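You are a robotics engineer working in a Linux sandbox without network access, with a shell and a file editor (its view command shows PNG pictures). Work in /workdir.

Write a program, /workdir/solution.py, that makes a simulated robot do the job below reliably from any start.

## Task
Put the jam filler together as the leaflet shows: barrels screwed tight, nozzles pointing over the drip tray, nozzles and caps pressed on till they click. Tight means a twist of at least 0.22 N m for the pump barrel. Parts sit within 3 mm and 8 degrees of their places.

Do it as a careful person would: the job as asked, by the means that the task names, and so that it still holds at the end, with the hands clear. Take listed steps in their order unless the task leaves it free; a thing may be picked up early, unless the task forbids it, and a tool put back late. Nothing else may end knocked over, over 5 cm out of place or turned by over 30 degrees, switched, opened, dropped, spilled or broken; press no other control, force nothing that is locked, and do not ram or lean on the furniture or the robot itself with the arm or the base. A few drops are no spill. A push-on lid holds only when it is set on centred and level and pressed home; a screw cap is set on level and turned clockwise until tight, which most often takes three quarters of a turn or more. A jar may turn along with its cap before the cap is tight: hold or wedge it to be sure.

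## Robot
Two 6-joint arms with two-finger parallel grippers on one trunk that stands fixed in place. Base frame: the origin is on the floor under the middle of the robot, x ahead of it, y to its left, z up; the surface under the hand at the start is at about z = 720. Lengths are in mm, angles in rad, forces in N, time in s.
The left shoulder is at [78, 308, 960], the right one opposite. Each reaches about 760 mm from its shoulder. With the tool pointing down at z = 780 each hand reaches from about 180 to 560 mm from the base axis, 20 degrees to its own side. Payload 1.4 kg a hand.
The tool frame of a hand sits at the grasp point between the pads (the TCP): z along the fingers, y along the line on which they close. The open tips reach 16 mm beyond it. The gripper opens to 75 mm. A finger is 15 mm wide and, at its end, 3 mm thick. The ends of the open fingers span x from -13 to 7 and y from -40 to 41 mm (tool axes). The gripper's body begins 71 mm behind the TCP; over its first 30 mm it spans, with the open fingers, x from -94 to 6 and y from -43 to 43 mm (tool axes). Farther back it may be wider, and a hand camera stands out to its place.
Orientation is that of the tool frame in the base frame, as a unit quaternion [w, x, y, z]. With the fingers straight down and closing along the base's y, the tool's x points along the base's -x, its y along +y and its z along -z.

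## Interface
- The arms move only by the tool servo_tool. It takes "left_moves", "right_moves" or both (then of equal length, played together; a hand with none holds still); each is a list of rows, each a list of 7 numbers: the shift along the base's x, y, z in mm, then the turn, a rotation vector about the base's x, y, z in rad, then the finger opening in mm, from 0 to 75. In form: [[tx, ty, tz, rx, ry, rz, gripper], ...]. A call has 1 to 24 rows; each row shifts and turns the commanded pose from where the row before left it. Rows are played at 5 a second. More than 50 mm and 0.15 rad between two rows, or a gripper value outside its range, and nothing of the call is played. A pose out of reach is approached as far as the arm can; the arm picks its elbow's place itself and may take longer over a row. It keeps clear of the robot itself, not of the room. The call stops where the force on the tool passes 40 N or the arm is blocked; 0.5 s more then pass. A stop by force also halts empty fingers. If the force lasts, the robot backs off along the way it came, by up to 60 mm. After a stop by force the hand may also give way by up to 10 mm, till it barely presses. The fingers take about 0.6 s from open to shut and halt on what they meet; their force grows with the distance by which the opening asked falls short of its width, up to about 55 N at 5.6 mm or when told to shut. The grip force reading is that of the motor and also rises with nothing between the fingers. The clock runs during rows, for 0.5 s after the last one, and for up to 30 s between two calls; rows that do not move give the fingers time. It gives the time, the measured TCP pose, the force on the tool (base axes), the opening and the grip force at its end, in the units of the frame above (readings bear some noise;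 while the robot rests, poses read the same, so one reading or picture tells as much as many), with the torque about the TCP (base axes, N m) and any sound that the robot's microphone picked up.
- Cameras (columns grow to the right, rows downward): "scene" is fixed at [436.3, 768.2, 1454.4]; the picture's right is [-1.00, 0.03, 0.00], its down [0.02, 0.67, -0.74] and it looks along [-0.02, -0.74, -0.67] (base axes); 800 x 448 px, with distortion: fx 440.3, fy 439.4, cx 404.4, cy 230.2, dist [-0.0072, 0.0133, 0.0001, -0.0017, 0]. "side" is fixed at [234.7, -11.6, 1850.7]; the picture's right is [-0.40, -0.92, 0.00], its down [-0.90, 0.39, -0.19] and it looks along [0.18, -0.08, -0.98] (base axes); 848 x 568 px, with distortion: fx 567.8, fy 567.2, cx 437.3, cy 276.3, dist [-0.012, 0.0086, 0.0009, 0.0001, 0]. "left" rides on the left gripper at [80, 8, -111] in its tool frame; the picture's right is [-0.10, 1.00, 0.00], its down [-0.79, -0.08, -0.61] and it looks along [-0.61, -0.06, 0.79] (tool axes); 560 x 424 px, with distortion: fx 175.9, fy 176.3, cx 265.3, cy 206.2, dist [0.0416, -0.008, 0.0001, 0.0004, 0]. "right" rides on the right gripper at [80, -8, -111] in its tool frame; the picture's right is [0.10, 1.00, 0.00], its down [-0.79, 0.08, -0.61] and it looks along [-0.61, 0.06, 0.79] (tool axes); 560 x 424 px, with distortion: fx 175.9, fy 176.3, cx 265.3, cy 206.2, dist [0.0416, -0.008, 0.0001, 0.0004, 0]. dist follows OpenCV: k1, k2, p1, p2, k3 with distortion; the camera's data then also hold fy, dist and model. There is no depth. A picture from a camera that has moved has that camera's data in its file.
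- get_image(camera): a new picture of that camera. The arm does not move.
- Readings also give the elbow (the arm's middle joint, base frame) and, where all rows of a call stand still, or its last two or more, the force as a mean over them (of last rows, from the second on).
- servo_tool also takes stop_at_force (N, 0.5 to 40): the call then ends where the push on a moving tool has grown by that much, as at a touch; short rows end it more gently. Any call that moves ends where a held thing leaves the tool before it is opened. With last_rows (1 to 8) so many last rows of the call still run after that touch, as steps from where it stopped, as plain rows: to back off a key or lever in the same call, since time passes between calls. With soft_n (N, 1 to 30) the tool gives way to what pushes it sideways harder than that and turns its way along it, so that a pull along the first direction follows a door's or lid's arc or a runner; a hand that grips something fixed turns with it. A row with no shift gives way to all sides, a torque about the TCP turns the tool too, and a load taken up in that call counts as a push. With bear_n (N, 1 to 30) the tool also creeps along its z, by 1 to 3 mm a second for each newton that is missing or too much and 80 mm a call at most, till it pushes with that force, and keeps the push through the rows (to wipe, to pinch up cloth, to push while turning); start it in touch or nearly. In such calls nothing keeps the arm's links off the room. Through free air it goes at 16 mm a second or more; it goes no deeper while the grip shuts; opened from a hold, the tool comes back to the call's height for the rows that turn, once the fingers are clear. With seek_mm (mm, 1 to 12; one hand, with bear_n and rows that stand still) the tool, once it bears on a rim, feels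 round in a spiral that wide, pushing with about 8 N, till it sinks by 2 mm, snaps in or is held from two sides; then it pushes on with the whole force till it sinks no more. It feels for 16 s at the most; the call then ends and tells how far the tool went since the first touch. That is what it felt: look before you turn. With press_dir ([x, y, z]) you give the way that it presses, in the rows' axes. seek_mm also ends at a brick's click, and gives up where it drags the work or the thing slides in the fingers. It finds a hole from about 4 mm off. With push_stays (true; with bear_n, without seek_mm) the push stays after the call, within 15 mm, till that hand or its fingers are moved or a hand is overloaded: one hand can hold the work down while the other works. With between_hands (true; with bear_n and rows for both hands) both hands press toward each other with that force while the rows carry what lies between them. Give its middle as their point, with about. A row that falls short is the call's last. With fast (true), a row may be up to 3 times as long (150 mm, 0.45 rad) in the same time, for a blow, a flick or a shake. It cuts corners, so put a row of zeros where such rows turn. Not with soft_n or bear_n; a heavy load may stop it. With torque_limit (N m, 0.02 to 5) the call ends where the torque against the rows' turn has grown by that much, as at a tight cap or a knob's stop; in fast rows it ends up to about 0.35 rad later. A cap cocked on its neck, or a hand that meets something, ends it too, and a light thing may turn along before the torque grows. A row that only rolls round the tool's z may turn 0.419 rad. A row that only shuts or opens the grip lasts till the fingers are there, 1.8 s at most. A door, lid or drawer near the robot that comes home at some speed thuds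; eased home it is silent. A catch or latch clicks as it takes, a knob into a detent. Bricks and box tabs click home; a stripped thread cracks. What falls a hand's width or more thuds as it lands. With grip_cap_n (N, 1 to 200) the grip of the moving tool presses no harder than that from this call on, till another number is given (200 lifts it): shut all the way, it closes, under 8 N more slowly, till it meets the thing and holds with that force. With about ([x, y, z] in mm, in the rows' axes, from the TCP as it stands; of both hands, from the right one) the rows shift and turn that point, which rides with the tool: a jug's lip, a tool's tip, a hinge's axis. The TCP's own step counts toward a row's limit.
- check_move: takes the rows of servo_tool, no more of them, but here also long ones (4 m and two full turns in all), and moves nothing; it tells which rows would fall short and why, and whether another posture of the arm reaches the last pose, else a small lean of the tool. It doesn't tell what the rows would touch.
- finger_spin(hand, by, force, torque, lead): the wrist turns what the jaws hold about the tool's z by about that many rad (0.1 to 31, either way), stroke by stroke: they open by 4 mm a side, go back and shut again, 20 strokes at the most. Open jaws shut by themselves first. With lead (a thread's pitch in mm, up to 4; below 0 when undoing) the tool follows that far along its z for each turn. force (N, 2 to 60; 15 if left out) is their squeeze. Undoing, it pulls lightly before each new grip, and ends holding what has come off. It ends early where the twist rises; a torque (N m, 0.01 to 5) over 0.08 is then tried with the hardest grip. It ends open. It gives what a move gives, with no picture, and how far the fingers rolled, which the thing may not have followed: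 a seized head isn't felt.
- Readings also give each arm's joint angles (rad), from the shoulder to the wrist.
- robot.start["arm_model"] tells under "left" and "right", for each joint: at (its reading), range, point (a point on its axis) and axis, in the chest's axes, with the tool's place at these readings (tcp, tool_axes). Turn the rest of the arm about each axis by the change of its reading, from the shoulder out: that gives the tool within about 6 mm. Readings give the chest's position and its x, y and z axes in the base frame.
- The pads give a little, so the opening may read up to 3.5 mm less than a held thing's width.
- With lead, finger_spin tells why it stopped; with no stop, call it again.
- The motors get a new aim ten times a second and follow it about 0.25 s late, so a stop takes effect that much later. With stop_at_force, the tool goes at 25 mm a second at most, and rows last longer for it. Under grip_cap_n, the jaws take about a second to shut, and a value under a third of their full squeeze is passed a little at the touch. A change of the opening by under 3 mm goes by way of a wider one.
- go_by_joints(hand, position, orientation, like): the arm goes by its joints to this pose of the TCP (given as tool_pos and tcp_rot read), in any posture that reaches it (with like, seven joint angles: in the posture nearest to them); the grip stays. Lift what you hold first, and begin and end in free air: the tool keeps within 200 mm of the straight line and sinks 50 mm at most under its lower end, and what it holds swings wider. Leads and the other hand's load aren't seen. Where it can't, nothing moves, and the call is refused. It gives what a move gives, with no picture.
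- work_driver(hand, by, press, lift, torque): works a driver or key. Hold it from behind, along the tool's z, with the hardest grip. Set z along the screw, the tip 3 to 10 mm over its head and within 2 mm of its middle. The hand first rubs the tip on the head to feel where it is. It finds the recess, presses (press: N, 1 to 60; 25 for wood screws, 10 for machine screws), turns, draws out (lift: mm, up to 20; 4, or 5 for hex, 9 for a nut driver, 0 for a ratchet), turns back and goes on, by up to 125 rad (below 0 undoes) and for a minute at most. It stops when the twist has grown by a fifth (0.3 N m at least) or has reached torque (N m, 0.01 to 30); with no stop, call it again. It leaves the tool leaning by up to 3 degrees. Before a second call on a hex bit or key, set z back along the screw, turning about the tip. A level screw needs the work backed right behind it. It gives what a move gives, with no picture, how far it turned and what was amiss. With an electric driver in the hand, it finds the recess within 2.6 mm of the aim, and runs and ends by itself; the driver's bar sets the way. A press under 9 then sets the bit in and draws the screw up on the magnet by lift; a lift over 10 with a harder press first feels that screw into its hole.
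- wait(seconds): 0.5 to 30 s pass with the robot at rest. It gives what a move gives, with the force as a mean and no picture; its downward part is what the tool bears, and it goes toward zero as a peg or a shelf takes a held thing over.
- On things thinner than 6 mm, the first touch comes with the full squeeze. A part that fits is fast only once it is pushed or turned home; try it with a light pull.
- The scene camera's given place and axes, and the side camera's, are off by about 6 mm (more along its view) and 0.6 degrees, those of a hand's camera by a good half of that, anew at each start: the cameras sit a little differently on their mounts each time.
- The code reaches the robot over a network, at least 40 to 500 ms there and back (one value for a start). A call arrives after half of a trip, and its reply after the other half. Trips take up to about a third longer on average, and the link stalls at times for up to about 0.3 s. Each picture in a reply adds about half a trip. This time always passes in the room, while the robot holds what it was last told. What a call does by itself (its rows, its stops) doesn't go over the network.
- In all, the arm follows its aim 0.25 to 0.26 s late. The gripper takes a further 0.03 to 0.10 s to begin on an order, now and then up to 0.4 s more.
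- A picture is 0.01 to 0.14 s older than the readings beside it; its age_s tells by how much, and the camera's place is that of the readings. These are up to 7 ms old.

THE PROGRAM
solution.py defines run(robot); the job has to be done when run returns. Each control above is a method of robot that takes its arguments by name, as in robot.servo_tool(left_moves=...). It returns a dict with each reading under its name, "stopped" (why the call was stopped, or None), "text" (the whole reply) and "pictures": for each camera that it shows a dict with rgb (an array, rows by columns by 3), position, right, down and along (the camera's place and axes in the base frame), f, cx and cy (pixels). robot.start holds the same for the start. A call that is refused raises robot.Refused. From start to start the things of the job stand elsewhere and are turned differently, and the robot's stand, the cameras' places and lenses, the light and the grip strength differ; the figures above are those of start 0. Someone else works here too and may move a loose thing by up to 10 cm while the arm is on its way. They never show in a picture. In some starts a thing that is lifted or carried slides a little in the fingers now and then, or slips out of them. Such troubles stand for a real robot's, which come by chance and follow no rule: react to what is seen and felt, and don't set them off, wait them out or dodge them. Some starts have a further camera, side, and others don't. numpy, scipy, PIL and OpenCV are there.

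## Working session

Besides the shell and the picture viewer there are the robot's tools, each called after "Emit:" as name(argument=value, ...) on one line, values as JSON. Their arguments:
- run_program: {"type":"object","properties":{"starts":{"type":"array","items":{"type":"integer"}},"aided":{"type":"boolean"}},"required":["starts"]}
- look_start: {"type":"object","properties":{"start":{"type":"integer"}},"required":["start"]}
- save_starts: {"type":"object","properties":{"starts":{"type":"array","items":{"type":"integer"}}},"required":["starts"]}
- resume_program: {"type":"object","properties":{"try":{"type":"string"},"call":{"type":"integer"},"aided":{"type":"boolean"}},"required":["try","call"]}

Start 0 reads:
time_s: 0.0
left_tool_pos: [282.6, 423.2, 951.9]
left_tcp_rot: [-0.007, -0.004, 1.0, 0.002]
left_ft_force: [0.0, 0.0, 1.0]
left_torque: [-0.01, -0.01, 0.0]
left_width: 74.9
left_grasp_force: 0.1
left_joint angles: [-0.429, 0.099, 0.0, 1.836, 1.216, 1.58, -0.421]
left_elbow: [102.2, 317.2, 1225.3]
right_tool_pos: [351.0, -181.3, 953.2]
right_tcp_rot: [0.002, -0.005, 1.0, 0.004]
right_ft_force: [-0.5, 0.1, 0.1]
right_torque: [0.0, 0.0, 0.02]
right_width: 75.2
right_grasp_force: 0.0
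right_joint angles: [0.339, 0.318, 0.0, 1.562, 1.255, 1.564, 0.328]
right_elbow: [153.5, -267.1, 1208.8]
chest position: [0.0, -0.1, 960.0]
chest axes: [[1.0, 0.0, 0.0], [0.0, 1.0, 0.0], [0.0, 0.0, 1.0]]
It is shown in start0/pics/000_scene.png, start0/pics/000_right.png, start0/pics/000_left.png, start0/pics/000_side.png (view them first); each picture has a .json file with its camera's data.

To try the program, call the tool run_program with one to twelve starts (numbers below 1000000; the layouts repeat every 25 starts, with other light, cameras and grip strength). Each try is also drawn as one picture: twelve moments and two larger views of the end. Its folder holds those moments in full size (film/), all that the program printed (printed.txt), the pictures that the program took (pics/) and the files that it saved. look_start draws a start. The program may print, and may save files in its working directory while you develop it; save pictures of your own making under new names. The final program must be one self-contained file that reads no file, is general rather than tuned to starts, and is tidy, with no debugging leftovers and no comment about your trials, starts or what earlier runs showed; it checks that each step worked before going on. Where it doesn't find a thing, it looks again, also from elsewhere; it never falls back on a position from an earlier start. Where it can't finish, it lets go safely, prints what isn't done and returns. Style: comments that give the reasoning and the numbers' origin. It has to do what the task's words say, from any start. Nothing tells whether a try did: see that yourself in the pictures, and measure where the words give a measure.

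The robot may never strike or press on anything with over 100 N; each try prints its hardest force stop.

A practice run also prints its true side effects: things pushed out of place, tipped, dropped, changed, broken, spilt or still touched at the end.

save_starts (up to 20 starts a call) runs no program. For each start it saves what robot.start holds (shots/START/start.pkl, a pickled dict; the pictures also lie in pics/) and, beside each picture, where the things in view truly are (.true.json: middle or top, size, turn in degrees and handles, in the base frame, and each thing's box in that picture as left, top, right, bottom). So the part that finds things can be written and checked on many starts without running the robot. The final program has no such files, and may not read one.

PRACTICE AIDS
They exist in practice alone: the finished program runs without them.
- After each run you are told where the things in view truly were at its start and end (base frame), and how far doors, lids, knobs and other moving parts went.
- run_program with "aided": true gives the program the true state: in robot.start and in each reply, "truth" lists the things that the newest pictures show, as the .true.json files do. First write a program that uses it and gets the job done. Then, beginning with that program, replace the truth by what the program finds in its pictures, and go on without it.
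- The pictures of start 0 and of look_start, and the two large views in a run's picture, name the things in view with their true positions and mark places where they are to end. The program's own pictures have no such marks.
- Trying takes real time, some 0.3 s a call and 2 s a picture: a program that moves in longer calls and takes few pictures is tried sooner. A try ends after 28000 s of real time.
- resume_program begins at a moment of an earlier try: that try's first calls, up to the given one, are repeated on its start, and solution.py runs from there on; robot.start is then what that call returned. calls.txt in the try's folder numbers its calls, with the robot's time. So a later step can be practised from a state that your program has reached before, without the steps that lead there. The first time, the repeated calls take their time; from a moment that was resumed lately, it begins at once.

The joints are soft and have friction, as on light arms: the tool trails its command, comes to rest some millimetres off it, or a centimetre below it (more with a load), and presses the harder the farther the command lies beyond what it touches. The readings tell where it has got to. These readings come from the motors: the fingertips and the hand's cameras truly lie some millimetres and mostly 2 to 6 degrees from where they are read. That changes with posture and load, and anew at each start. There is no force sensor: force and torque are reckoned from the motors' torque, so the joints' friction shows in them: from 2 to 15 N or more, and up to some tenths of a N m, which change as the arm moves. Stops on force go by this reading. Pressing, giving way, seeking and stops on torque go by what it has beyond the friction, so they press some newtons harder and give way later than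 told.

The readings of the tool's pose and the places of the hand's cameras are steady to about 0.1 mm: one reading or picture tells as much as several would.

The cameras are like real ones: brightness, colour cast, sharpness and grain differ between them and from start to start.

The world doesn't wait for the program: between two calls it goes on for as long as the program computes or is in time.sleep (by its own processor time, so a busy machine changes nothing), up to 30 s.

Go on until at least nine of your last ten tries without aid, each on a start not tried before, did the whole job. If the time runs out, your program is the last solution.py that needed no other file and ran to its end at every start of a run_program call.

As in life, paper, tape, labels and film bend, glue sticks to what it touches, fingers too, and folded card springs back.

```bash
cd /workdir; ls -laR . | head -50; nproc; free -g; python3 -c "import sys; print(sys.version)"; pip list 2>/dev/null
```

```text
.:
total 16
drwxr-xr-x  4 agent agent 4096 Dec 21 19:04 .
drwxr-xr-x 22 root  root  4096 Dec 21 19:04 ..
drwxr-xr-x  2 agent agent 4096 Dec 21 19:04 pics
drwxr-xr-x  3 agent agent 4096 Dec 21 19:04 start0

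./pics:
total 8
drwxr-xr-x 2 agent agent 4096 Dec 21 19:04 .
drwxr-xr-x 4 agent agent 4096 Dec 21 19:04 ..

./start0:
total 12
drwxr-xr-x 3 agent agent 4096 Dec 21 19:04 .
drwxr-xr-x 4 agent agent 4096 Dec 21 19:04 ..
drwxr-xr-x 2 agent agent 4096 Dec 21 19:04 pics

./start0/pics:
total 1636
drwxr-xr-x 2 agent agent   4096 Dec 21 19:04 .
drwxr-xr-x 3 agent agent   4096 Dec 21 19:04 ..
-rw-r--r-- 1 agent agent    272 Jan  1  1970 000_left.json
-rw-r--r-- 1 agent agent 318573 Jan  1  1970 000_left.png
-rw-r--r-- 1 agent agent    272 Jan  1  1970 000_right.json
-rw-r--r-- 1 agent agent 270914 Jan  1  1970 000_right.png
-rw-r--r-- 1 agent agent    273 Jan  1  1970 000_scene.json
-rw-r--r-- 1 agent agent 443165 Jan  1  1970 000_scene.png
-rw-r--r-- 1 agent agent    274 Jan  1  1970 000_side.json
-rw-r--r-- 1 agent agent 609657 Jan  1  1970 000_side.png
2
               total        used        free      shared  buff/cache   available
Mem:               3           0           3           0           0           3
Swap:              0           0           0
3.13.15 (main, Aug  5 2026, 12:25:43) [GCC 15.3.0]
```

View /workdir/start0/pics/000_scene.png

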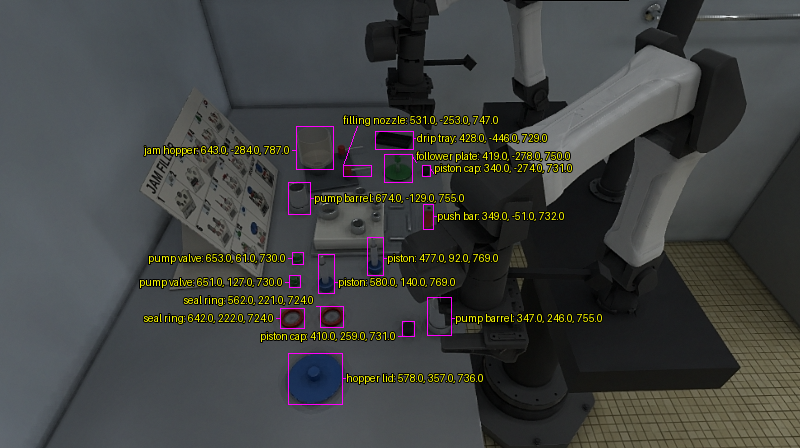

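View /workdir/start0/pics/000_side.png

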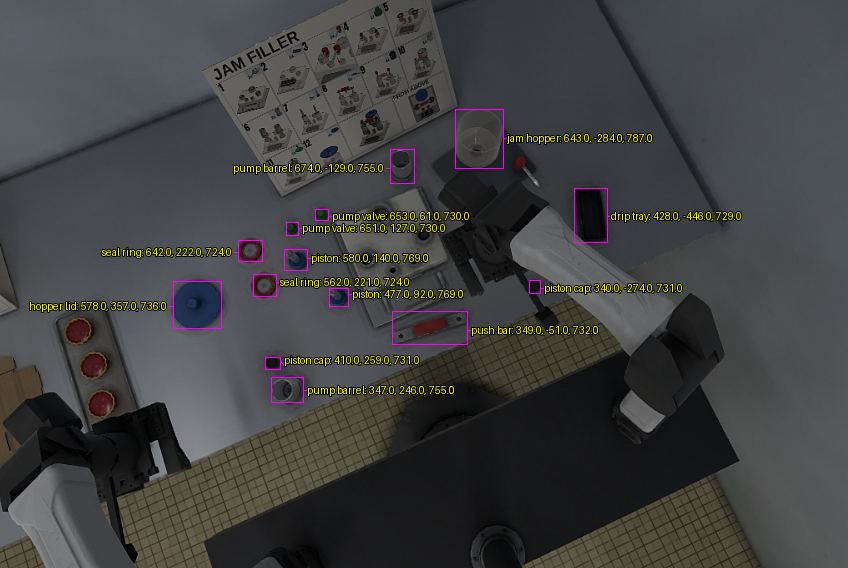

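View /workdir/start0/pics/000_left.png

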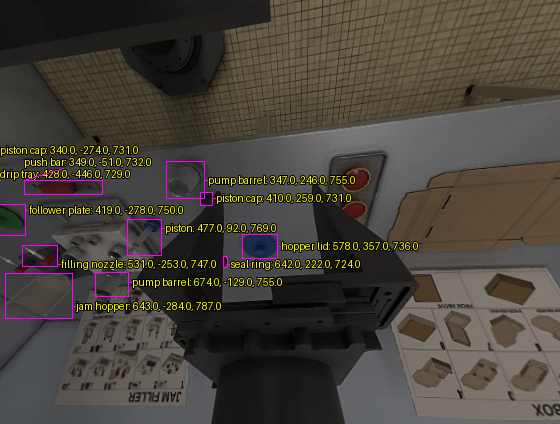

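View /workdir/start0/pics/000_right.png

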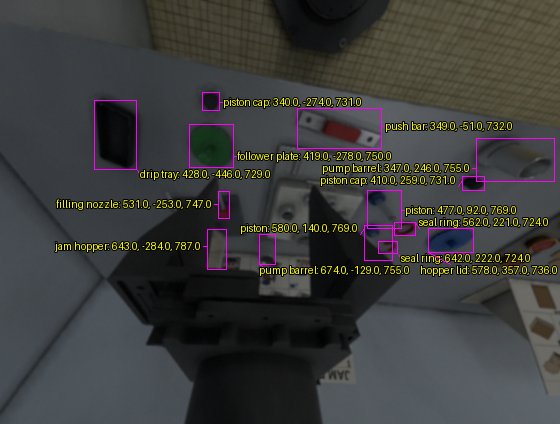

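Emit:
save_starts(starts=[0,1,2,3,4,5,6,7,8,9,10,11])

```text
shots/0: start.pkl, pics/000_scene.true.json, pics/000_right.true.json, pics/000_left.true.json, pics/000_side.true.json
shots/1: start.pkl, pics/000_scene.true.json, pics/000_right.true.json, pics/000_left.true.json, pics/000_side.true.json
shots/2: start.pkl, pics/000_scene.true.json, pics/000_right.true.json, pics/000_left.true.json, pics/000_side.true.json
shots/3: start.pkl, pics/000_scene.true.json, pics/000_right.true.json, pics/000_left.true.json, pics/000_side.true.json
shots/4: start.pkl, pics/000_scene.true.json, pics/000_right.true.json, pics/000_left.true.json, pics/000_side.true.json
shots/5: start.pkl, pics/000_scene.true.json, pics/000_right.true.json, pics/000_left.true.json, pics/000_side.true.json
shots/6: start.pkl, pics/000_scene.true.json, pics/000_right.true.json, pics/000_left.true.json, pics/000_side.true.json
shots/7: start.pkl, pics/000_scene.true.json, pics/000_right.true.json, pics/000_left.true.json, pics/000_side.true.json
shots/8: start.pkl, pics/000_scene.true.json, pics/000_right.true.json, pics/000_left.true.json, pics/000_side.true.json
shots/9: start.pkl, pics/000_scene.true.json, pics/000_right.true.json, pics/000_left.true.json, pics/000_side.true.json
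shots/10: start.pkl, pics/000_scene.true.json, pics/000_right.true.json, pics/000_left.true.json, pics/000_side.true.json
shots/11: start.pkl, pics/000_scene.true.json, pics/000_right.true.json, pics/000_left.true.json, pics/000_side.true.json
```

```bash
cd /workdir; ls shots/*/pics | head -40; cat shots/0/pics/000_scene.true.json; python3 -c "
import pickle
d=pickle.load(open('shots/0/start.pkl','rb'))
for k,v in d.items():
    if k=='pictures':
        for c,p in v.items(): print(c,{a:(b if a!='rgb' else b.shape) for a,b in p.items()})
    else: print(k,repr(v))
"
```

```text
shots/0/pics:
000_left.json
000_left.png
000_left.true.json
000_right.json
000_right.png
000_right.true.json
000_scene.json
000_scene.png
000_scene.true.json
000_side.json
000_side.png
000_side.true.json

shots/1/pics:
000_left.json
000_left.png
000_left.true.json
000_right.json
000_right.png
000_right.true.json
000_scene.json
000_scene.png
000_scene.true.json
000_side.json
000_side.png
000_side.true.json

shots/10/pics:
000_left.json
000_left.png
000_left.true.json
000_right.json
000_right.png
000_right.true.json
000_scene.json
000_scene.png
000_scene.true.json
000_side.json
000_side.png
{"time_s": 0.0, "things": [{"name": "drip tray", "centre": [428.0, -446.0, 729.0], "size": [110.0, 50.0, 18.0], "yaw": 161.0, "tilt": 0, "foot_top_z": [720.0, 738.0], "box": [375, 131, 413, 149]}, {"name": "pump valve", "centre": [651.0, 127.0, 730.0], "size": [23.0, 23.0, 20.0], "yaw": 143.0, "tilt": 0, "foot_top_z": [720.0, 740.0], "box": [289, 275, 300, 287]}, {"name": "seal ring", "centre": [562.0, 221.0, 724.0], "size": [46.0, 46.0, 8.0], "yaw": 20.0, "tilt": 0, "foot_top_z": [720.0, 728.0], "box": [320, 306, 343, 327]}, {"name": "piston", "centre": [477.0, 92.0, 769.0], "size": [33.0, 33.0, 98.0], "yaw":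 -19.0, "tilt": 0, "foot_top_z": [720.0, 818.0], "box": [367, 237, 383, 275]}, {"name": "pump valve", "centre": [653.0, 61.0, 730.0], "size": [23.0, 23.0, 20.0], "yaw": 76.0, "tilt": 0, "foot_top_z": [720.0, 740.0], "box": [292, 252, 303, 264]}, {"name": "seal ring", "centre": [642.0, 222.0, 724.0], "size": [46.0, 46.0, 8.0], "yaw": -45.0, "tilt": 0, "foot_top_z": [720.0, 728.0], "box": [280, 308, 304, 328]}, {"name": "piston", "centre": [580.0, 140.0, 769.0], "size": [33.0, 33.0, 98.0], "yaw": 22.0, "tilt": 0, "foot_top_z": [720.0, 818.0], "box": [318, 254, 334, 293]}, {"name": "push bar", "centre": [349.0, -51.0, 732.0], "size": [150.0, 22.0, 24.0], "yaw": -97.0, "tilt": 0, "foot_top_z": [720.0, 744.0], "box": [423, 204, 433, 229]}, {"name": "jam hopper", "centre": [643.0, -284.0, 787.0], "size": [91.0, 91.0, 118.0], "yaw": -77.0, "tilt": 0, "foot_top_z": [728.0, 846.0], "box": [296, 126, 333, 169]}, {"name": "follower plate", "centre": [419.0, -278.0, 750.0], "size": [80.0, 80.0, 60.0], "yaw": 171.0, "tilt": 0, "foot_top_z": [720.0, 780.0], "box": [384, 154, 412, 182]}, {"name": "hopper lid", "centre": [578.0, 357.0, 736.0], "size": [96.0, 96.0, 32.0], "yaw": -137.0, "tilt": 0, "foot_top_z": [720.0, 752.0], "box": [288, 353, 342, 404]}, {"name": "pump barrel", "centre": [674.0, -129.0, 755.0], "size": [47.0, 47.0, 70.0], "yaw": -10.0, "tilt": 0, "foot_top_z": [720.0, 790.0], "box": [288, 182, 310, 214]}, {"name": "piston cap", "centre": [410.0, 259.0, 731.0], "size": [23.0, 23.0, 22.0], "yaw": -8.0, "tilt": 0, "foot_top_z": [720.0, 742.0], "box": [402, 321, 414, 336]}, {"name": "filling nozzle", "centre": [531.0, -253.0, 747.0], "size": [21.0, 74.0, 34.0], "yaw": -77.0, "tilt": 0, "foot_top_z": [730.0, 764.0], "box": [343, 165, 371, 176]}, {"name": "pump barrel", "centre":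 [347.0, 246.0, 755.0], "size": [47.0, 47.0, 70.0], "yaw": -29.0, "tilt": 0, "foot_top_z": [720.0, 790.0], "box": [427, 297, 451, 335]}, {"name": "piston cap", "centre": [340.0, -274.0, 731.0], "size": [23.0, 23.0, 22.0], "yaw": 107.0, "tilt": 0, "foot_top_z": [720.0, 742.0], "box": [422, 165, 430, 176]}]}stopped None
text 'time_s: 0.0\nleft_tool_pos: [282.6, 423.2, 951.9]\nleft_tcp_rot: [-0.007, -0.004, 1.0, 0.002]\nleft_ft_force: [0.0, 0.0, 1.0]\nleft_torque: [-0.01, -0.01, 0.0]\nleft_width: 74.9\nleft_grasp_force: 0.1\nleft_joint angles: [-0.429, 0.099, 0.0, 1.836, 1.216, 1.58, -0.421]\nleft_elbow: [102.2, 317.2, 1225.3]\nright_tool_pos: [351.0, -181.3, 953.2]\nright_tcp_rot: [0.002, -0.005, 1.0, 0.004]\nright_ft_force: [-0.5, 0.1, 0.1]\nright_torque: [0.0, 0.0, 0.02]\nright_width: 75.2\nright_grasp_force: 0.0\nright_joint angles: [0.339, 0.318, 0.0, 1.562, 1.255, 1.564, 0.328]\nright_elbow: [153.5, -267.1, 1208.8]\nchest position: [0.0, -0.1, 960.0]\nchest axes: [[1.0, 0.0, 0.0], [0.0, 1.0, 0.0], [0.0, 0.0, 1.0]]'
time_s 0.0
left_tool_pos [282.6, 423.2, 951.9]
left_tcp_rot [-0.007, -0.004, 1.0, 0.002]
left_ft_force [0.0, 0.0, 1.0]
left_torque [-0.01, -0.01, 0.0]
left_width 74.9
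left_grasp_force 0.1
left_joint angles [-0.429, 0.099, 0.0, 1.836, 1.216, 1.58, -0.421]
left_elbow [102.2, 317.2, 1225.3]
right_tool_pos [351.0, -181.3, 953.2]
right_tcp_rot [0.002, -0.005, 1.0, 0.004]
right_ft_force [-0.5, 0.1, 0.1]
right_torque [0.0, 0.0, 0.02]
right_width 75.2
right_grasp_force 0.0
right_joint angles [0.339, 0.318, 0.0, 1.562, 1.255, 1.564, 0.328]
right_elbow [153.5, -267.1, 1208.8]
chest position [0.0, -0.1, 960.0]
chest axes [[1.0, 0.0, 0.0], [0.0, 1.0, 0.0], [0.0, 0.0, 1.0]]
scene {'position': array([ 436.3,  768.2, 1454.4]), 'right': array([-0.9996,  0.029 ,  0.    ]), 'down': array([ 0.0195,  0.6742, -0.7383]), 'along': array([-0.0214, -0.738 , -0.6745]), 'f': 440.3, 'cx': 404.4, 'cy': 230.2, 'fy': 439.4, 'dist': array([-0.0072,  0.0133,  0.0001, -0.0017,  0.    ]), 'model': 'radial', 'age_s': 0.036, 'rgb': (448, 800, 3)}
right {'position': array([ 270.5, -191.8, 1063.1]), 'right': array([-0.1079,  0.9942,  0.0081]), 'down': array([0.7841, 0.08  , 0.6154]), 'along': array([ 0.6112,  0.0728, -0.7882]), 'f': 175.9, 'cx': 265.3, 'cy': 206.2, 'fy': 176.3, 'dist': array([ 0.0416, -0.008 ,  0.0001,  0.0004,  0.    ]), 'model': 'radial', 'age_s': 0.025, 'rgb': (424, 560, 3)}
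left {'position': array([ 202.6,  429.6, 1063.6]), 'right': array([0.0896, 0.996 , 0.0018]), 'down': array([ 0.796 , -0.0727,  0.6008]), 'along': array([ 0.5985, -0.0523, -0.7994]), 'f': 175.9, 'cx': 265.3, 'cy': 206.2, 'fy': 176.3, 'dist': array([ 0.0416, -0.008 ,  0.0001,  0.0004,  0.    ]), 'model': 'radial', 'age_s': 0.037, 'rgb': (424, 560, 3)}
side {'position': array([ 234.7,  -11.6, 1850.7]), 'right': array([-0.3997, -0.9167,  0.    ]), 'down': array([-0.8997,  0.3923, -0.1915]), 'along': array([ 0.1755, -0.0765, -0.9815]), 'f': 567.8, 'cx': 437.3, 'cy': 276.3, 'fy': 567.2, 'dist': array([-0.012 ,  0.0086,  0.0009,  0.0001,  0.    ]), 'model': 'radial', 'age_s': 0.034, 'rgb': (568, 848, 3)}
arm_model {'left': {'at': [-0.429, 0.09948, 0.0, 1.83591, 1.21702, 1.579, -0.42045], 'range': [[-2.58309, 3.01942], [-1.53589, 2.05949], [0.0, 0.0], [0.03491, 3.05433], [-1.53589, 1.53589], [0.03491, 3.10669], [-2.05949, 2.05949]], 'point': [[60.0, 300.0, -40.9], [78.2, 308.3, 0.0], [78.2, 308.3, 0.0], [102.0, 319.2, 262.7], [329.6, 423.3, 231.4], [364.8, 439.4, 157.0], [328.4, 423.1, 122.1]], 'axis': [[0.0, 0.0, -1.0], [-0.416, 0.9094, 0.0], [0.0, 0.0, 0.0], [-0.416, 0.9094, 0.0], [-0.416, 0.9094, 0.0], [0.9093, 0.4159, -0.0108], [0.0132, -0.0029, 0.9999]], 'slides': [False, False, False, False, False, False, False], 'tcp': [282.7, 423.1, -8.3], 'tool_axes': [[-0.9999, -0.0085, 0.0132], [-0.0084, 1.0, 0.003], [-0.0132, 0.0029, -0.9999]]}, 'right': {'at': [0.33824, 0.31678, 0.0, 1.56242, 1.25559, 1.56416, 0.32725], 'range': [[-2.58309, 3.01942], [-1.53589, 2.05949], [0.0, 0.0], [0.03491, 3.05433], [-1.53589, 1.53589], [0.03491, 3.10669], [-2.05949, 2.05949]], 'point': [[60.0, -300.0, -40.9], [78.9, -293.3, 0.0], [78.9, -293.3, 0.0], [156.5, -266.0, 250.9], [393.9, -182.6, 233.7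], [431.6, -169.3, 159.9], [394.5, -182.1, 124.4]], 'axis': [[0.0, 0.0, 1.0], [-0.3318, 0.9434, 0.0], [0.0, 0.0, 0.0], [-0.3318, 0.9434, 0.0], [-0.3318, 0.9434, 0.0], [-0.9433, -0.3318, -0.0068], [0.0042, 0.0085, -1.0]], 'slides': [False, False, False, False, False, False, False], 'tcp': [351.0, -181.5, -6.8], 'tool_axes': [[-0.9999, -0.0109, -0.0043], [-0.0109, 0.9999, 0.0085], [0.0042, 0.0085, -1.0]]}}
```

```bash
cd /workdir; python3 -c "
import pickle,cv2,numpy as np
ims=[]
for s in range(12):
    d=pickle.load(open(f'shots/{s}/start.pkl','rb'))
    print(s,{c:(p['rgb'].shape,round(p['f']),np.round(p['position']).tolist()) for c,p in d['pictures'].items()}, d['left_tool_pos'], d['right_tool_pos'], d['chest position'])
    im=d['pictures']['scene']['rgb'][:,:,::-1]
    ims.append(cv2.resize(im,(640,360)))
cv2.imwrite('/tmp/a.png',np.vstack([np.hstack(ims[i*3:i*3+3]) for i in range(4)]))
d=pickle.load(open(f'shots/0/start.pkl','rb'))
im=d['pictures']['side']['rgb'][:,:,::-1]
im=np.clip(im*1.8,0,255).astype(np.uint8)
cv2.imwrite('/tmp/b.png',cv2.resize(im[0:420,160:640],None,fx=3.5,fy=3.5,interpolation=cv2.INTER_CUBIC))
"
```

```text
0 {'scene': ((448, 800, 3), 440, [436.0, 768.0, 1454.0]), 'right': ((424, 560, 3), 176, [270.0, -192.0, 1063.0]), 'left': ((424, 560, 3), 176, [203.0, 430.0, 1064.0]), 'side': ((568, 848, 3), 568, [235.0, -12.0, 1851.0])} [282.6, 423.2, 951.9] [351.0, -181.3, 953.2] [0.0, -0.1, 960.0]
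1 {'scene': ((448, 800, 3), 412, [265.0, 584.0, 1632.0]), 'right': ((424, 560, 3), 176, [234.0, -122.0, 1063.0]), 'left': ((424, 560, 3), 176, [173.0, 479.0, 1094.0]), 'side': ((568, 848, 3), 772, [53.0, 876.0, 1060.0])} [253.8, 472.3, 983.6] [314.8, -112.2, 953.3] [-0.1, 0.0, 959.9]
2 {'scene': ((448, 800, 3), 523, [785.0, -317.0, 1627.0]), 'right': ((424, 560, 3), 176, [222.0, -151.0, 1111.0]), 'left': ((424, 560, 3), 176, [179.0, 472.0, 1106.0]), 'side': ((568, 848, 3), 772, [-70.0, 1168.0, 1267.0])} [258.0, 465.2, 995.1] [302.1, -142.1, 1001.3] [0.1, -0.1, 960.1]
3 {'scene': ((448, 800, 3), 564, [828.0, -452.0, 1593.0]), 'right': ((424, 560, 3), 176, [218.0, -160.0, 1129.0]), 'left': ((424, 560, 3), 176, [191.0, 454.0, 1102.0]), 'side': ((568, 848, 3), 772, [82.0, 885.0, 1160.0])} [271.3, 448.7, 990.2] [298.3, -150.3, 1018.9] [0.0, -0.1, 960.0]
4 {'scene': ((448, 800, 3), 605, [673.0, 901.0, 1763.0]), 'right': ((424, 560, 3), 176, [153.0, -497.0, 1097.0]), 'left': ((424, 560, 3), 176, [204.0, 436.0, 1129.0]), 'side': ((568, 848, 3), 772, [117.0, 855.0, 1062.0])} [284.0, 428.8, 1017.9] [233.6, -490.5, 986.2] [-0.1, 0.1, 960.0]
5 {'scene': ((448, 800, 3), 605, [92.0, 776.0, 1399.0]), 'right': ((424, 560, 3), 176, [235.0, -120.0, 1064.0]), 'left': ((424, 560, 3), 176, [265.0, 199.0, 1064.0]), 'side': ((568, 848, 3), 772, [771.0, 880.0, 1056.0])} [346.0, 190.3, 953.0] [315.6, -110.2, 953.6] [-0.1, -0.0, 960.0]
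6 {'scene': ((448, 800, 3), 512, [260.0, 860.0, 1422.0]), 'right': ((424, 560, 3), 176, [229.0, -134.0, 1114.0]), 'left': ((424, 560, 3), 176, [226.0, 144.0, 1126.0]), 'side': ((568, 848, 3), 772, [48.0, 1602.0, 1578.0])} [305.8, 132.6, 1015.7] [311.0, -125.2, 1003.9] [0.0, 0.1, 959.9]
7 {'scene': ((448, 800, 3), 410, [670.0, 750.0, 1456.0]), 'right': ((424, 560, 3), 176, [225.0, -144.0, 1129.0]), 'left': ((424, 560, 3), 176, [227.0, 142.0, 1064.0]), 'side': ((568, 848, 3), 772, [-199.0, 634.0, 1899.0])} [307.0, 132.1, 953.1] [306.1, -134.1, 1019.1] [-0.0, -0.2, 960.0]
8 {'scene': ((448, 800, 3), 414, [777.0, 657.0, 1575.0]), 'right': ((424, 560, 3), 176, [246.0, -84.0, 1063.0]), 'left': ((424, 560, 3), 176, [148.0, 502.0, 1095.0]), 'side': ((568, 848, 3), 772, [-82.0, 1220.0, 1180.0])} [228.1, 494.8, 983.6] [326.9, -75.2, 953.0] [-0.1, 0.0, 960.0]
9 {'scene': ((448, 800, 3), 414, [610.0, 860.0, 1419.0]), 'right': ((424, 560, 3), 176, [232.0, -127.0, 1100.0]), 'left': ((424, 560, 3), 176, [234.0, 544.0, 1064.0]), 'side': ((568, 848, 3), 740, [-65.0, 924.0, 1071.0])} [314.1, 537.0, 953.2] [312.6, -117.4, 989.5] [0.1, 0.2, 960.0]
10 {'scene': ((448, 800, 3), 514, [551.0, -478.0, 1662.0]), 'right': ((424, 560, 3), 176, [223.0, -149.0, 1119.0]), 'left': ((424, 560, 3), 176, [259.0, 512.0, 1064.0]), 'side': ((568, 848, 3), 772, [79.0, 962.0, 1047.0])} [341.1, 506.9, 953.3] [303.3, -138.6, 1008.9] [-0.1, 0.1, 960.0]
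11 {'scene': ((448, 800, 3), 605, [-212.0, 618.0, 1898.0]), 'right': ((424, 560, 3), 176, [258.0, -213.0, 1063.0]), 'left': ((424, 560, 3), 176, [239.0, 106.0, 1064.0]), 'side': ((568, 848, 3), 772, [184.0, 932.0, 1178.0])} [320.2, 94.9, 953.4] [338.8, -203.6, 952.9] [-0.0, 0.1, 959.9]
```

View /tmp/a.png

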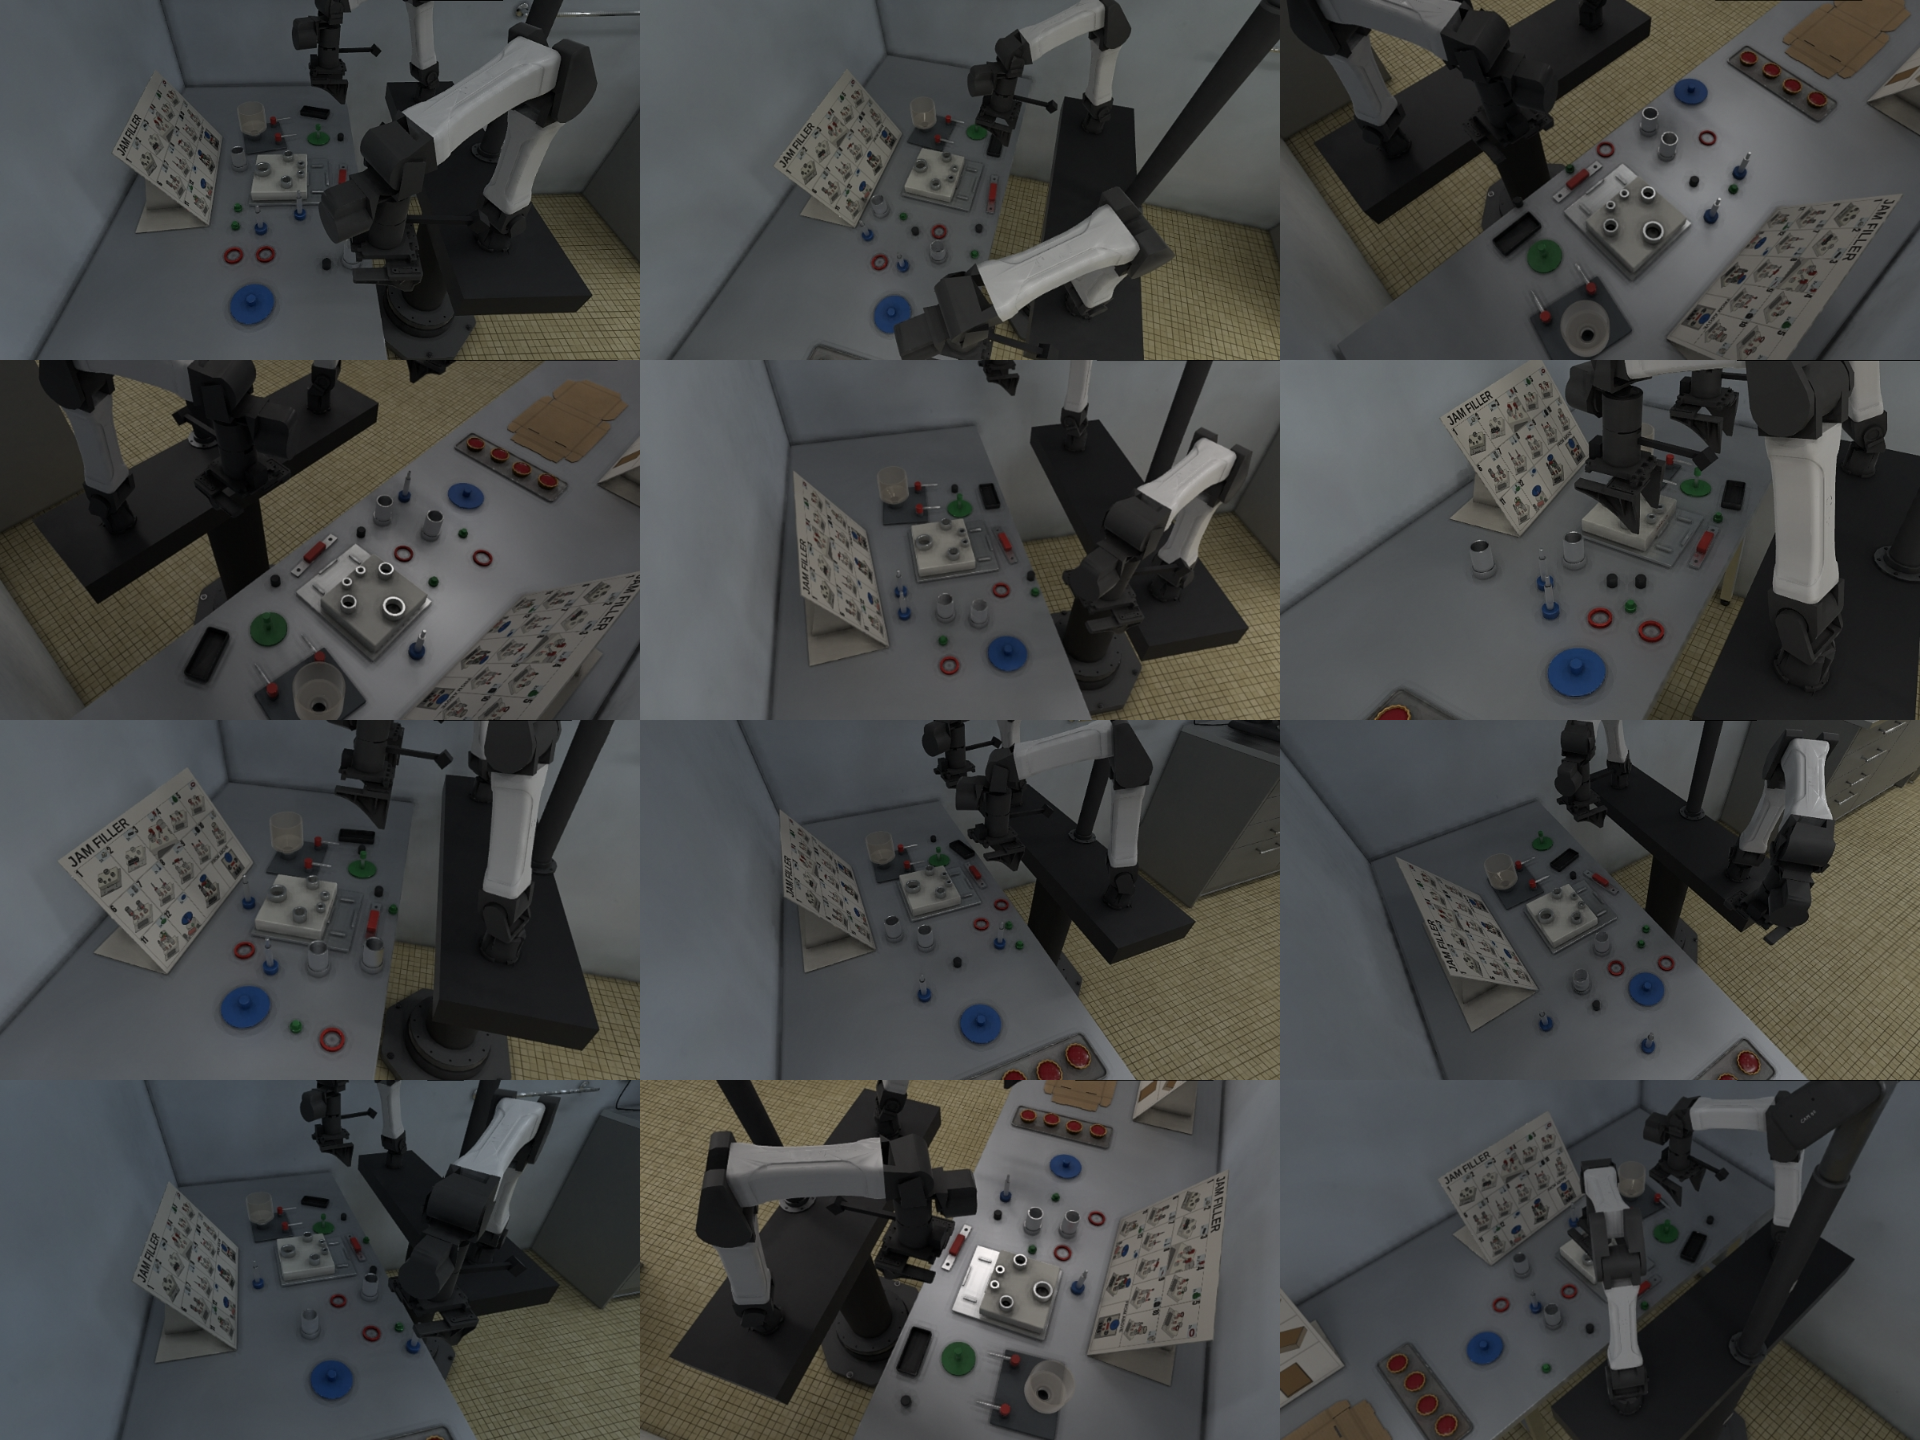

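View /tmp/b.png

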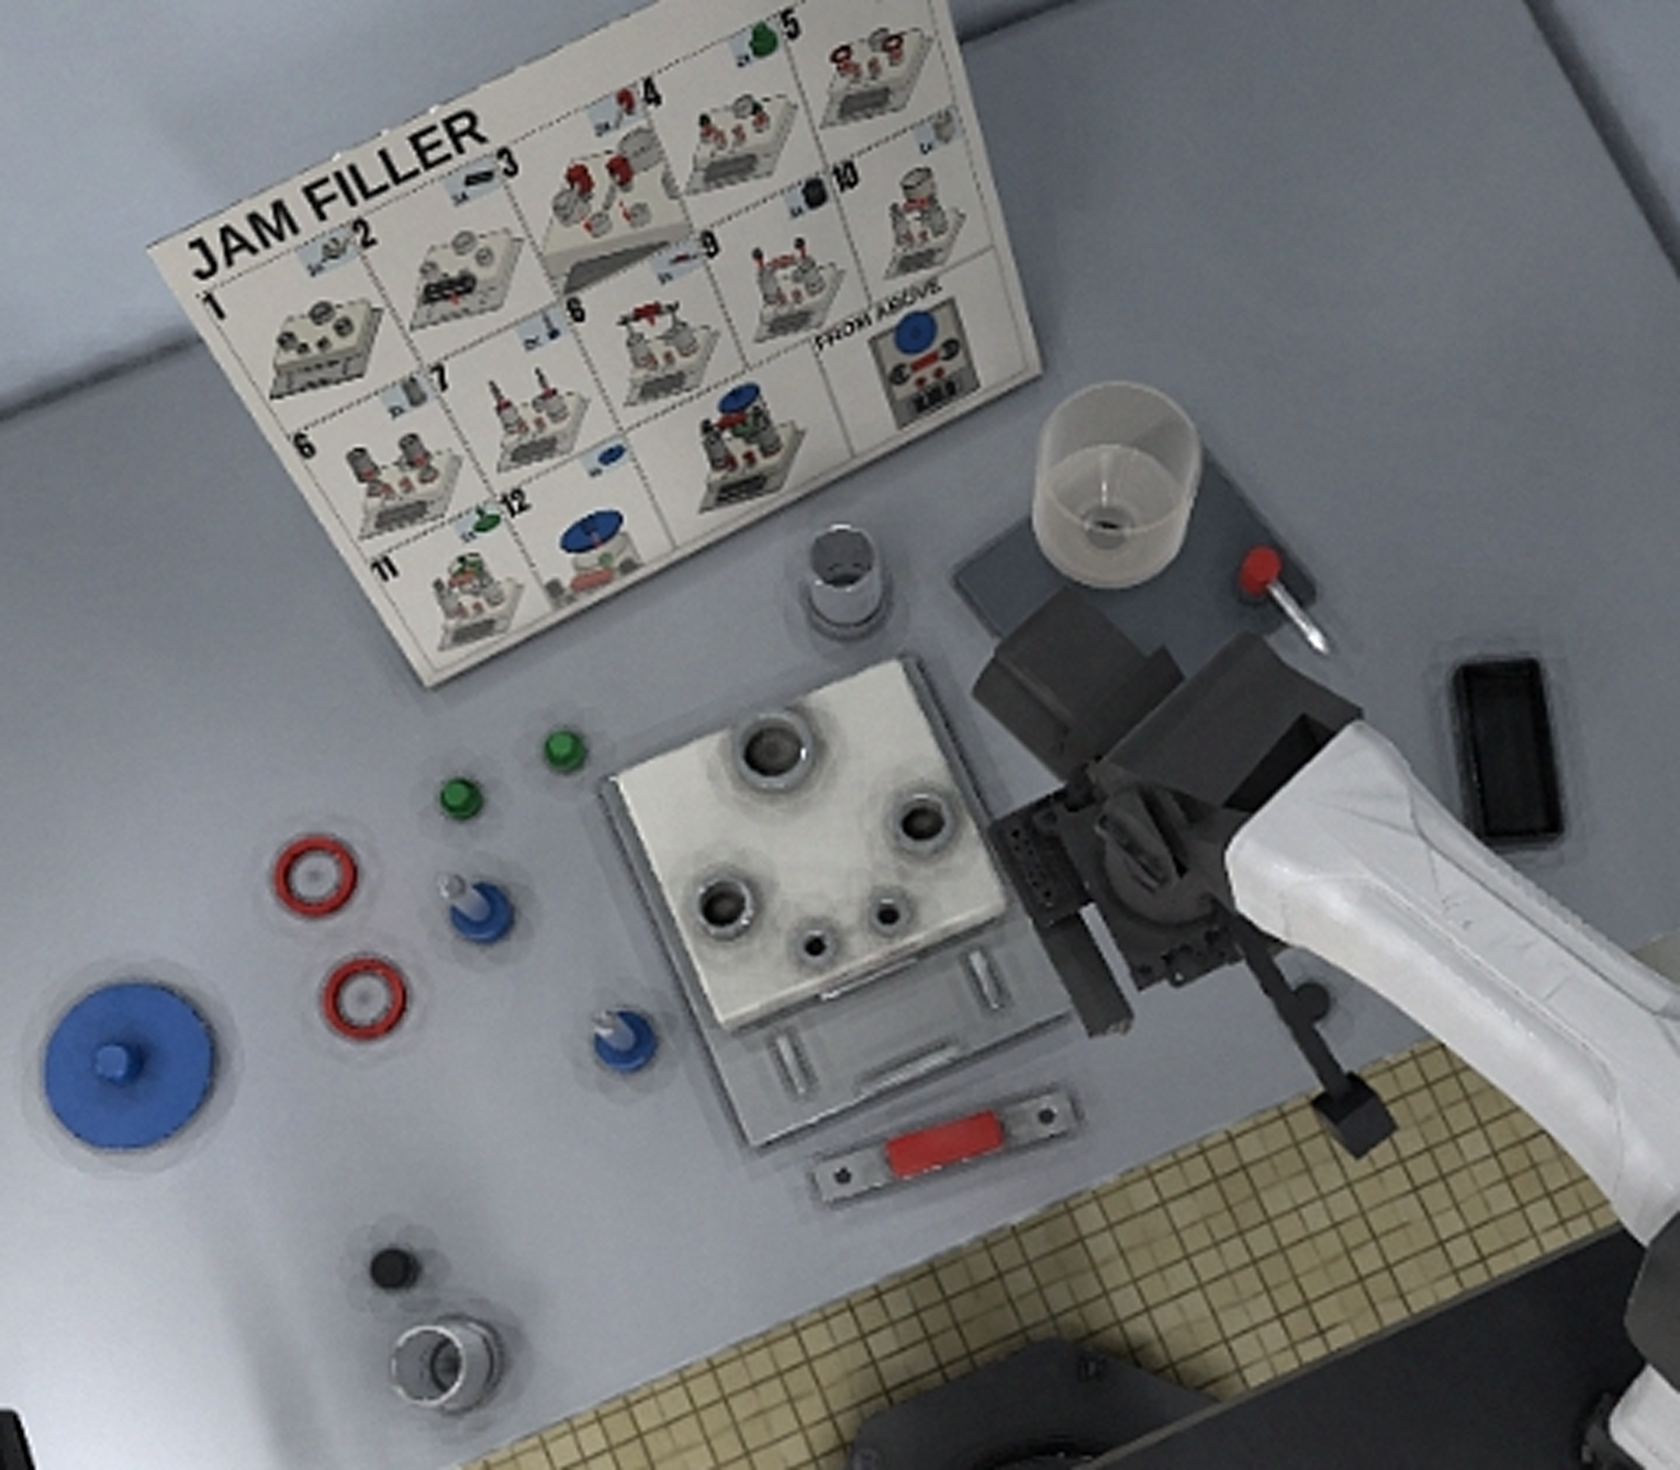

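Emit:
save_starts(starts=[12,13,14,15,16,17,18,19,20,21,22,23,24])

```text
shots/12: start.pkl, pics/000_scene.true.json, pics/000_right.true.json, pics/000_left.true.json, pics/000_side.true.json
shots/13: start.pkl, pics/000_scene.true.json, pics/000_right.true.json, pics/000_left.true.json, pics/000_side.true.json
shots/14: start.pkl, pics/000_scene.true.json, pics/000_right.true.json, pics/000_left.true.json, pics/000_side.true.json
shots/15: start.pkl, pics/000_scene.true.json, pics/000_right.true.json, pics/000_left.true.json, pics/000_side.true.json
shots/16: start.pkl, pics/000_scene.true.json, pics/000_right.true.json, pics/000_left.true.json, pics/000_side.true.json
shots/17: start.pkl, pics/000_scene.true.json, pics/000_right.true.json, pics/000_left.true.json, pics/000_side.true.json
shots/18: start.pkl, pics/000_scene.true.json, pics/000_right.true.json, pics/000_left.true.json, pics/000_side.true.json
shots/19: start.pkl, pics/000_scene.true.json, pics/000_right.true.json, pics/000_left.true.json, pics/000_side.true.json
shots/20: start.pkl, pics/000_scene.true.json, pics/000_right.true.json, pics/000_left.true.json, pics/000_side.true.json
shots/21: start.pkl, pics/000_scene.true.json, pics/000_right.true.json, pics/000_left.true.json, pics/000_side.true.json
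shots/22: start.pkl, pics/000_scene.true.json, pics/000_right.true.json, pics/000_left.true.json, pics/000_side.true.json
shots/23: start.pkl, pics/000_scene.true.json, pics/000_right.true.json, pics/000_left.true.json, pics/000_side.true.json
shots/24: start.pkl, pics/000_scene.true.json, pics/000_right.true.json, pics/000_left.true.json, pics/000_side.true.json
```

```bash
cd /workdir; python3 -c "
import pickle,cv2,numpy as np,json,glob
ims=[]
for s in range(12):
    d=pickle.load(open(f'shots/{s}/start.pkl','rb'))
    im=d['pictures']['side']['rgb'][:,:,::-1]
    ims.append(cv2.resize(im,(640,428)))
cv2.imwrite('/tmp/a.png',np.vstack([np.hstack(ims[i*3:i*3+3]) for i in range(4)]))
import collections
A=collections.defaultdict(list)
for s in range(25):
    d=pickle.load(open(f'shots/{s}/start.pkl','rb'))
    print(s,{c:(round(p['f']),np.round(p['position']).astype(int).tolist()) for c,p in d['pictures'].items() if c in ('scene','side')})
    seen={}
    for f in glob.glob(f'shots/{s}/pics/*.true.json'):
        for t in json.load(open(f))['things']:
            seen[(t['name'],tuple(t['centre']))]=t
    for k,t in seen.items(): A[k[0]].append((s,t))
for n,l in A.items():
    c=np.array([t['centre'] for s,t in l]); print(n,len(l),c.min(0),c.max(0),set(tuple(t['size']) for s,t in l), 'yaw',[int(t['yaw']) for s,t in l][:14], set(k for s,t in l for k in t))
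"
```

```text
0 {'scene': (440, [436, 768, 1454]), 'side': (568, [235, -12, 1851])}
1 {'scene': (412, [265, 584, 1632]), 'side': (772, [53, 876, 1060])}
2 {'scene': (523, [785, -317, 1627]), 'side': (772, [-70, 1168, 1267])}
3 {'scene': (564, [828, -452, 1593]), 'side': (772, [82, 885, 1160])}
4 {'scene': (605, [673, 901, 1763]), 'side': (772, [117, 855, 1062])}
5 {'scene': (605, [92, 776, 1399]), 'side': (772, [771, 880, 1056])}
6 {'scene': (512, [260, 860, 1422]), 'side': (772, [48, 1602, 1578])}
7 {'scene': (410, [670, 750, 1456]), 'side': (772, [-199, 634, 1899])}
8 {'scene': (414, [777, 657, 1575]), 'side': (772, [-82, 1220, 1180])}
9 {'scene': (414, [610, 860, 1419]), 'side': (740, [-65, 924, 1071])}
10 {'scene': (514, [551, -478, 1662]), 'side': (772, [79, 962, 1047])}
11 {'scene': (605, [-212, 618, 1898]), 'side': (772, [184, 932, 1178])}
12 {'scene': (440, [816, 713, 1546]), 'side': (772, [82, 980, 1053])}
13 {'scene': (603, [816, -482, 1610]), 'side': (772, [259, 1181, 1120])}
14 {'scene': (524, [736, -352, 1643]), 'side': (754, [75, 1024, 1247])}
15 {'scene': (501, [712, -399, 1654]), 'side': (722, [-124, 891, 1176])}
16 {'scene': (587, [33, 788, 1364]), 'side': (772, [279, 1319, 1140])}
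17 {'scene': (539, [477, 740, 1634]), 'side': (772, [-38, 956, 1064])}
18 {'scene': (411, [594, 683, 1519]), 'side': (772, [-252, 1486, 1403])}
19 {'scene': (605, [100, 1024, 1719]), 'side': (772, [277, 978, 1067])}
20 {'scene': (535, [786, -414, 1606]), 'side': (758, [-15, 864, 1180])}
21 {'scene': (380, [92, -356, 1687]), 'side': (687, [-112, 896, 1046])}
22 {'scene': (404, [915, 535, 1588]), 'side': (738, [212, 927, 1124])}
23 {'scene': (605, [742, 1089, 1517]), 'side': (772, [-198, 1548, 1304])}
24 {'scene': (514, [769, -424, 1589]), 'side': (772, [-103, 1289, 1172])}
drip tray 25 [ 287. -446.  729.] [ 473. -115.  729.] {(110.0, 50.0, 18.0)} yaw [161, -89, -90, -62, -91, -79, 4, 106, -163, -30, -88, -70, -94, -53] {'box', 'yaw', 'tilt', 'centre', 'foot_top_z', 'name', 'size'}
pump valve 50 [ 258. -163.  730.] [684. 459. 730.] {(23.0, 23.0, 20.0)} yaw [143, 76, 113, 88, 67, -178, 5, 148, -71, 21, -72, 5, -161, -163] {'box', 'yaw', 'tilt', 'centre', 'foot_top_z', 'name', 'size'}
seal ring 50 [284.  61. 724.] [684. 482. 724.] {(46.0, 46.0, 8.0)} yaw [20, -45, 9, 75, -172, 113, 45, 92, 152, -19, -91, -159, -75, 28] {'box', 'yaw', 'tilt', 'centre', 'foot_top_z', 'name', 'size'}
piston 50 [ 283. -186.  769.] [740. 511. 769.] {(33.0, 33.0, 98.0)} yaw [-19, 22, -9, -102, -93, 90, 138, 150, 165, -95, -87, 48, 11, -156] {'box', 'yaw', 'tilt', 'centre', 'foot_top_z', 'name', 'size'}
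push bar 25 [272. -94. 732.] [376. 158. 732.] {(150.0, 22.0, 24.0)} yaw [-97, -83, -89, -84, -84, -88, -90, -87, -77, -88, 86, -90, -78, -98] {'box', 'yaw', 'tilt', 'centre', 'foot_top_z', 'name', 'size'}
jam hopper 25 [ 580. -320.  787.] [679. -70. 787.] {(91.0, 91.0, 118.0)} yaw [-77, -94, -101, -99, -95, -90, -90, -91, -90, -87, -85, -98, -87, -90] {'box', 'yaw', 'tilt', 'centre', 'foot_top_z', 'name', 'size'}
follower plate 25 [ 336. -464.  750.] [511. -63. 750.] {(80.0, 80.0, 60.0)} yaw [171, -93, -95, -5, -79, -90, -95, -91, 39, -105, -88, -90, -88, -17] {'box', 'yaw', 'tilt', 'centre', 'foot_top_z', 'name', 'size'}
hopper lid 25 [352. 251. 736.] [612. 604. 736.] {(96.0, 96.0, 32.0)} yaw [-137, 106, -92, -47, -88, 81, -144, 5, -101, -77, 65, -155, -137, 169] {'box', 'yaw', 'tilt', 'centre', 'foot_top_z', 'name', 'size'}
pump barrel 50 [ 286. -129.  755.] [745. 537. 755.] {(47.0, 47.0, 70.0)} yaw [-10, -29, -25, 154, 88, -84, 78, -12, -34, -160, 180, -8, -76, -97] {'box', 'yaw', 'tilt', 'centre', 'foot_top_z', 'name', 'size'}
piston cap 50 [ 268. -363.  731.] [630. 494. 731.] {(23.0, 23.0, 22.0)} yaw [-8, 107, 0, 73, 10, -168, -41, 102, 158, -110, -133, 131, 60, -74] {'box', 'yaw', 'tilt', 'centre', 'foot_top_z', 'name', 'size'}
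filling nozzle 25 [ 478. -265.  747.] [583. -15. 747.] {(21.0, 74.0, 34.0)} yaw [-77, -94, -101, -99, -95, -90, -90, -91, -90, -87, -85, -98, -87, -90] {'box', 'yaw', 'tilt', 'centre', 'foot_top_z', 'name', 'size'}
```

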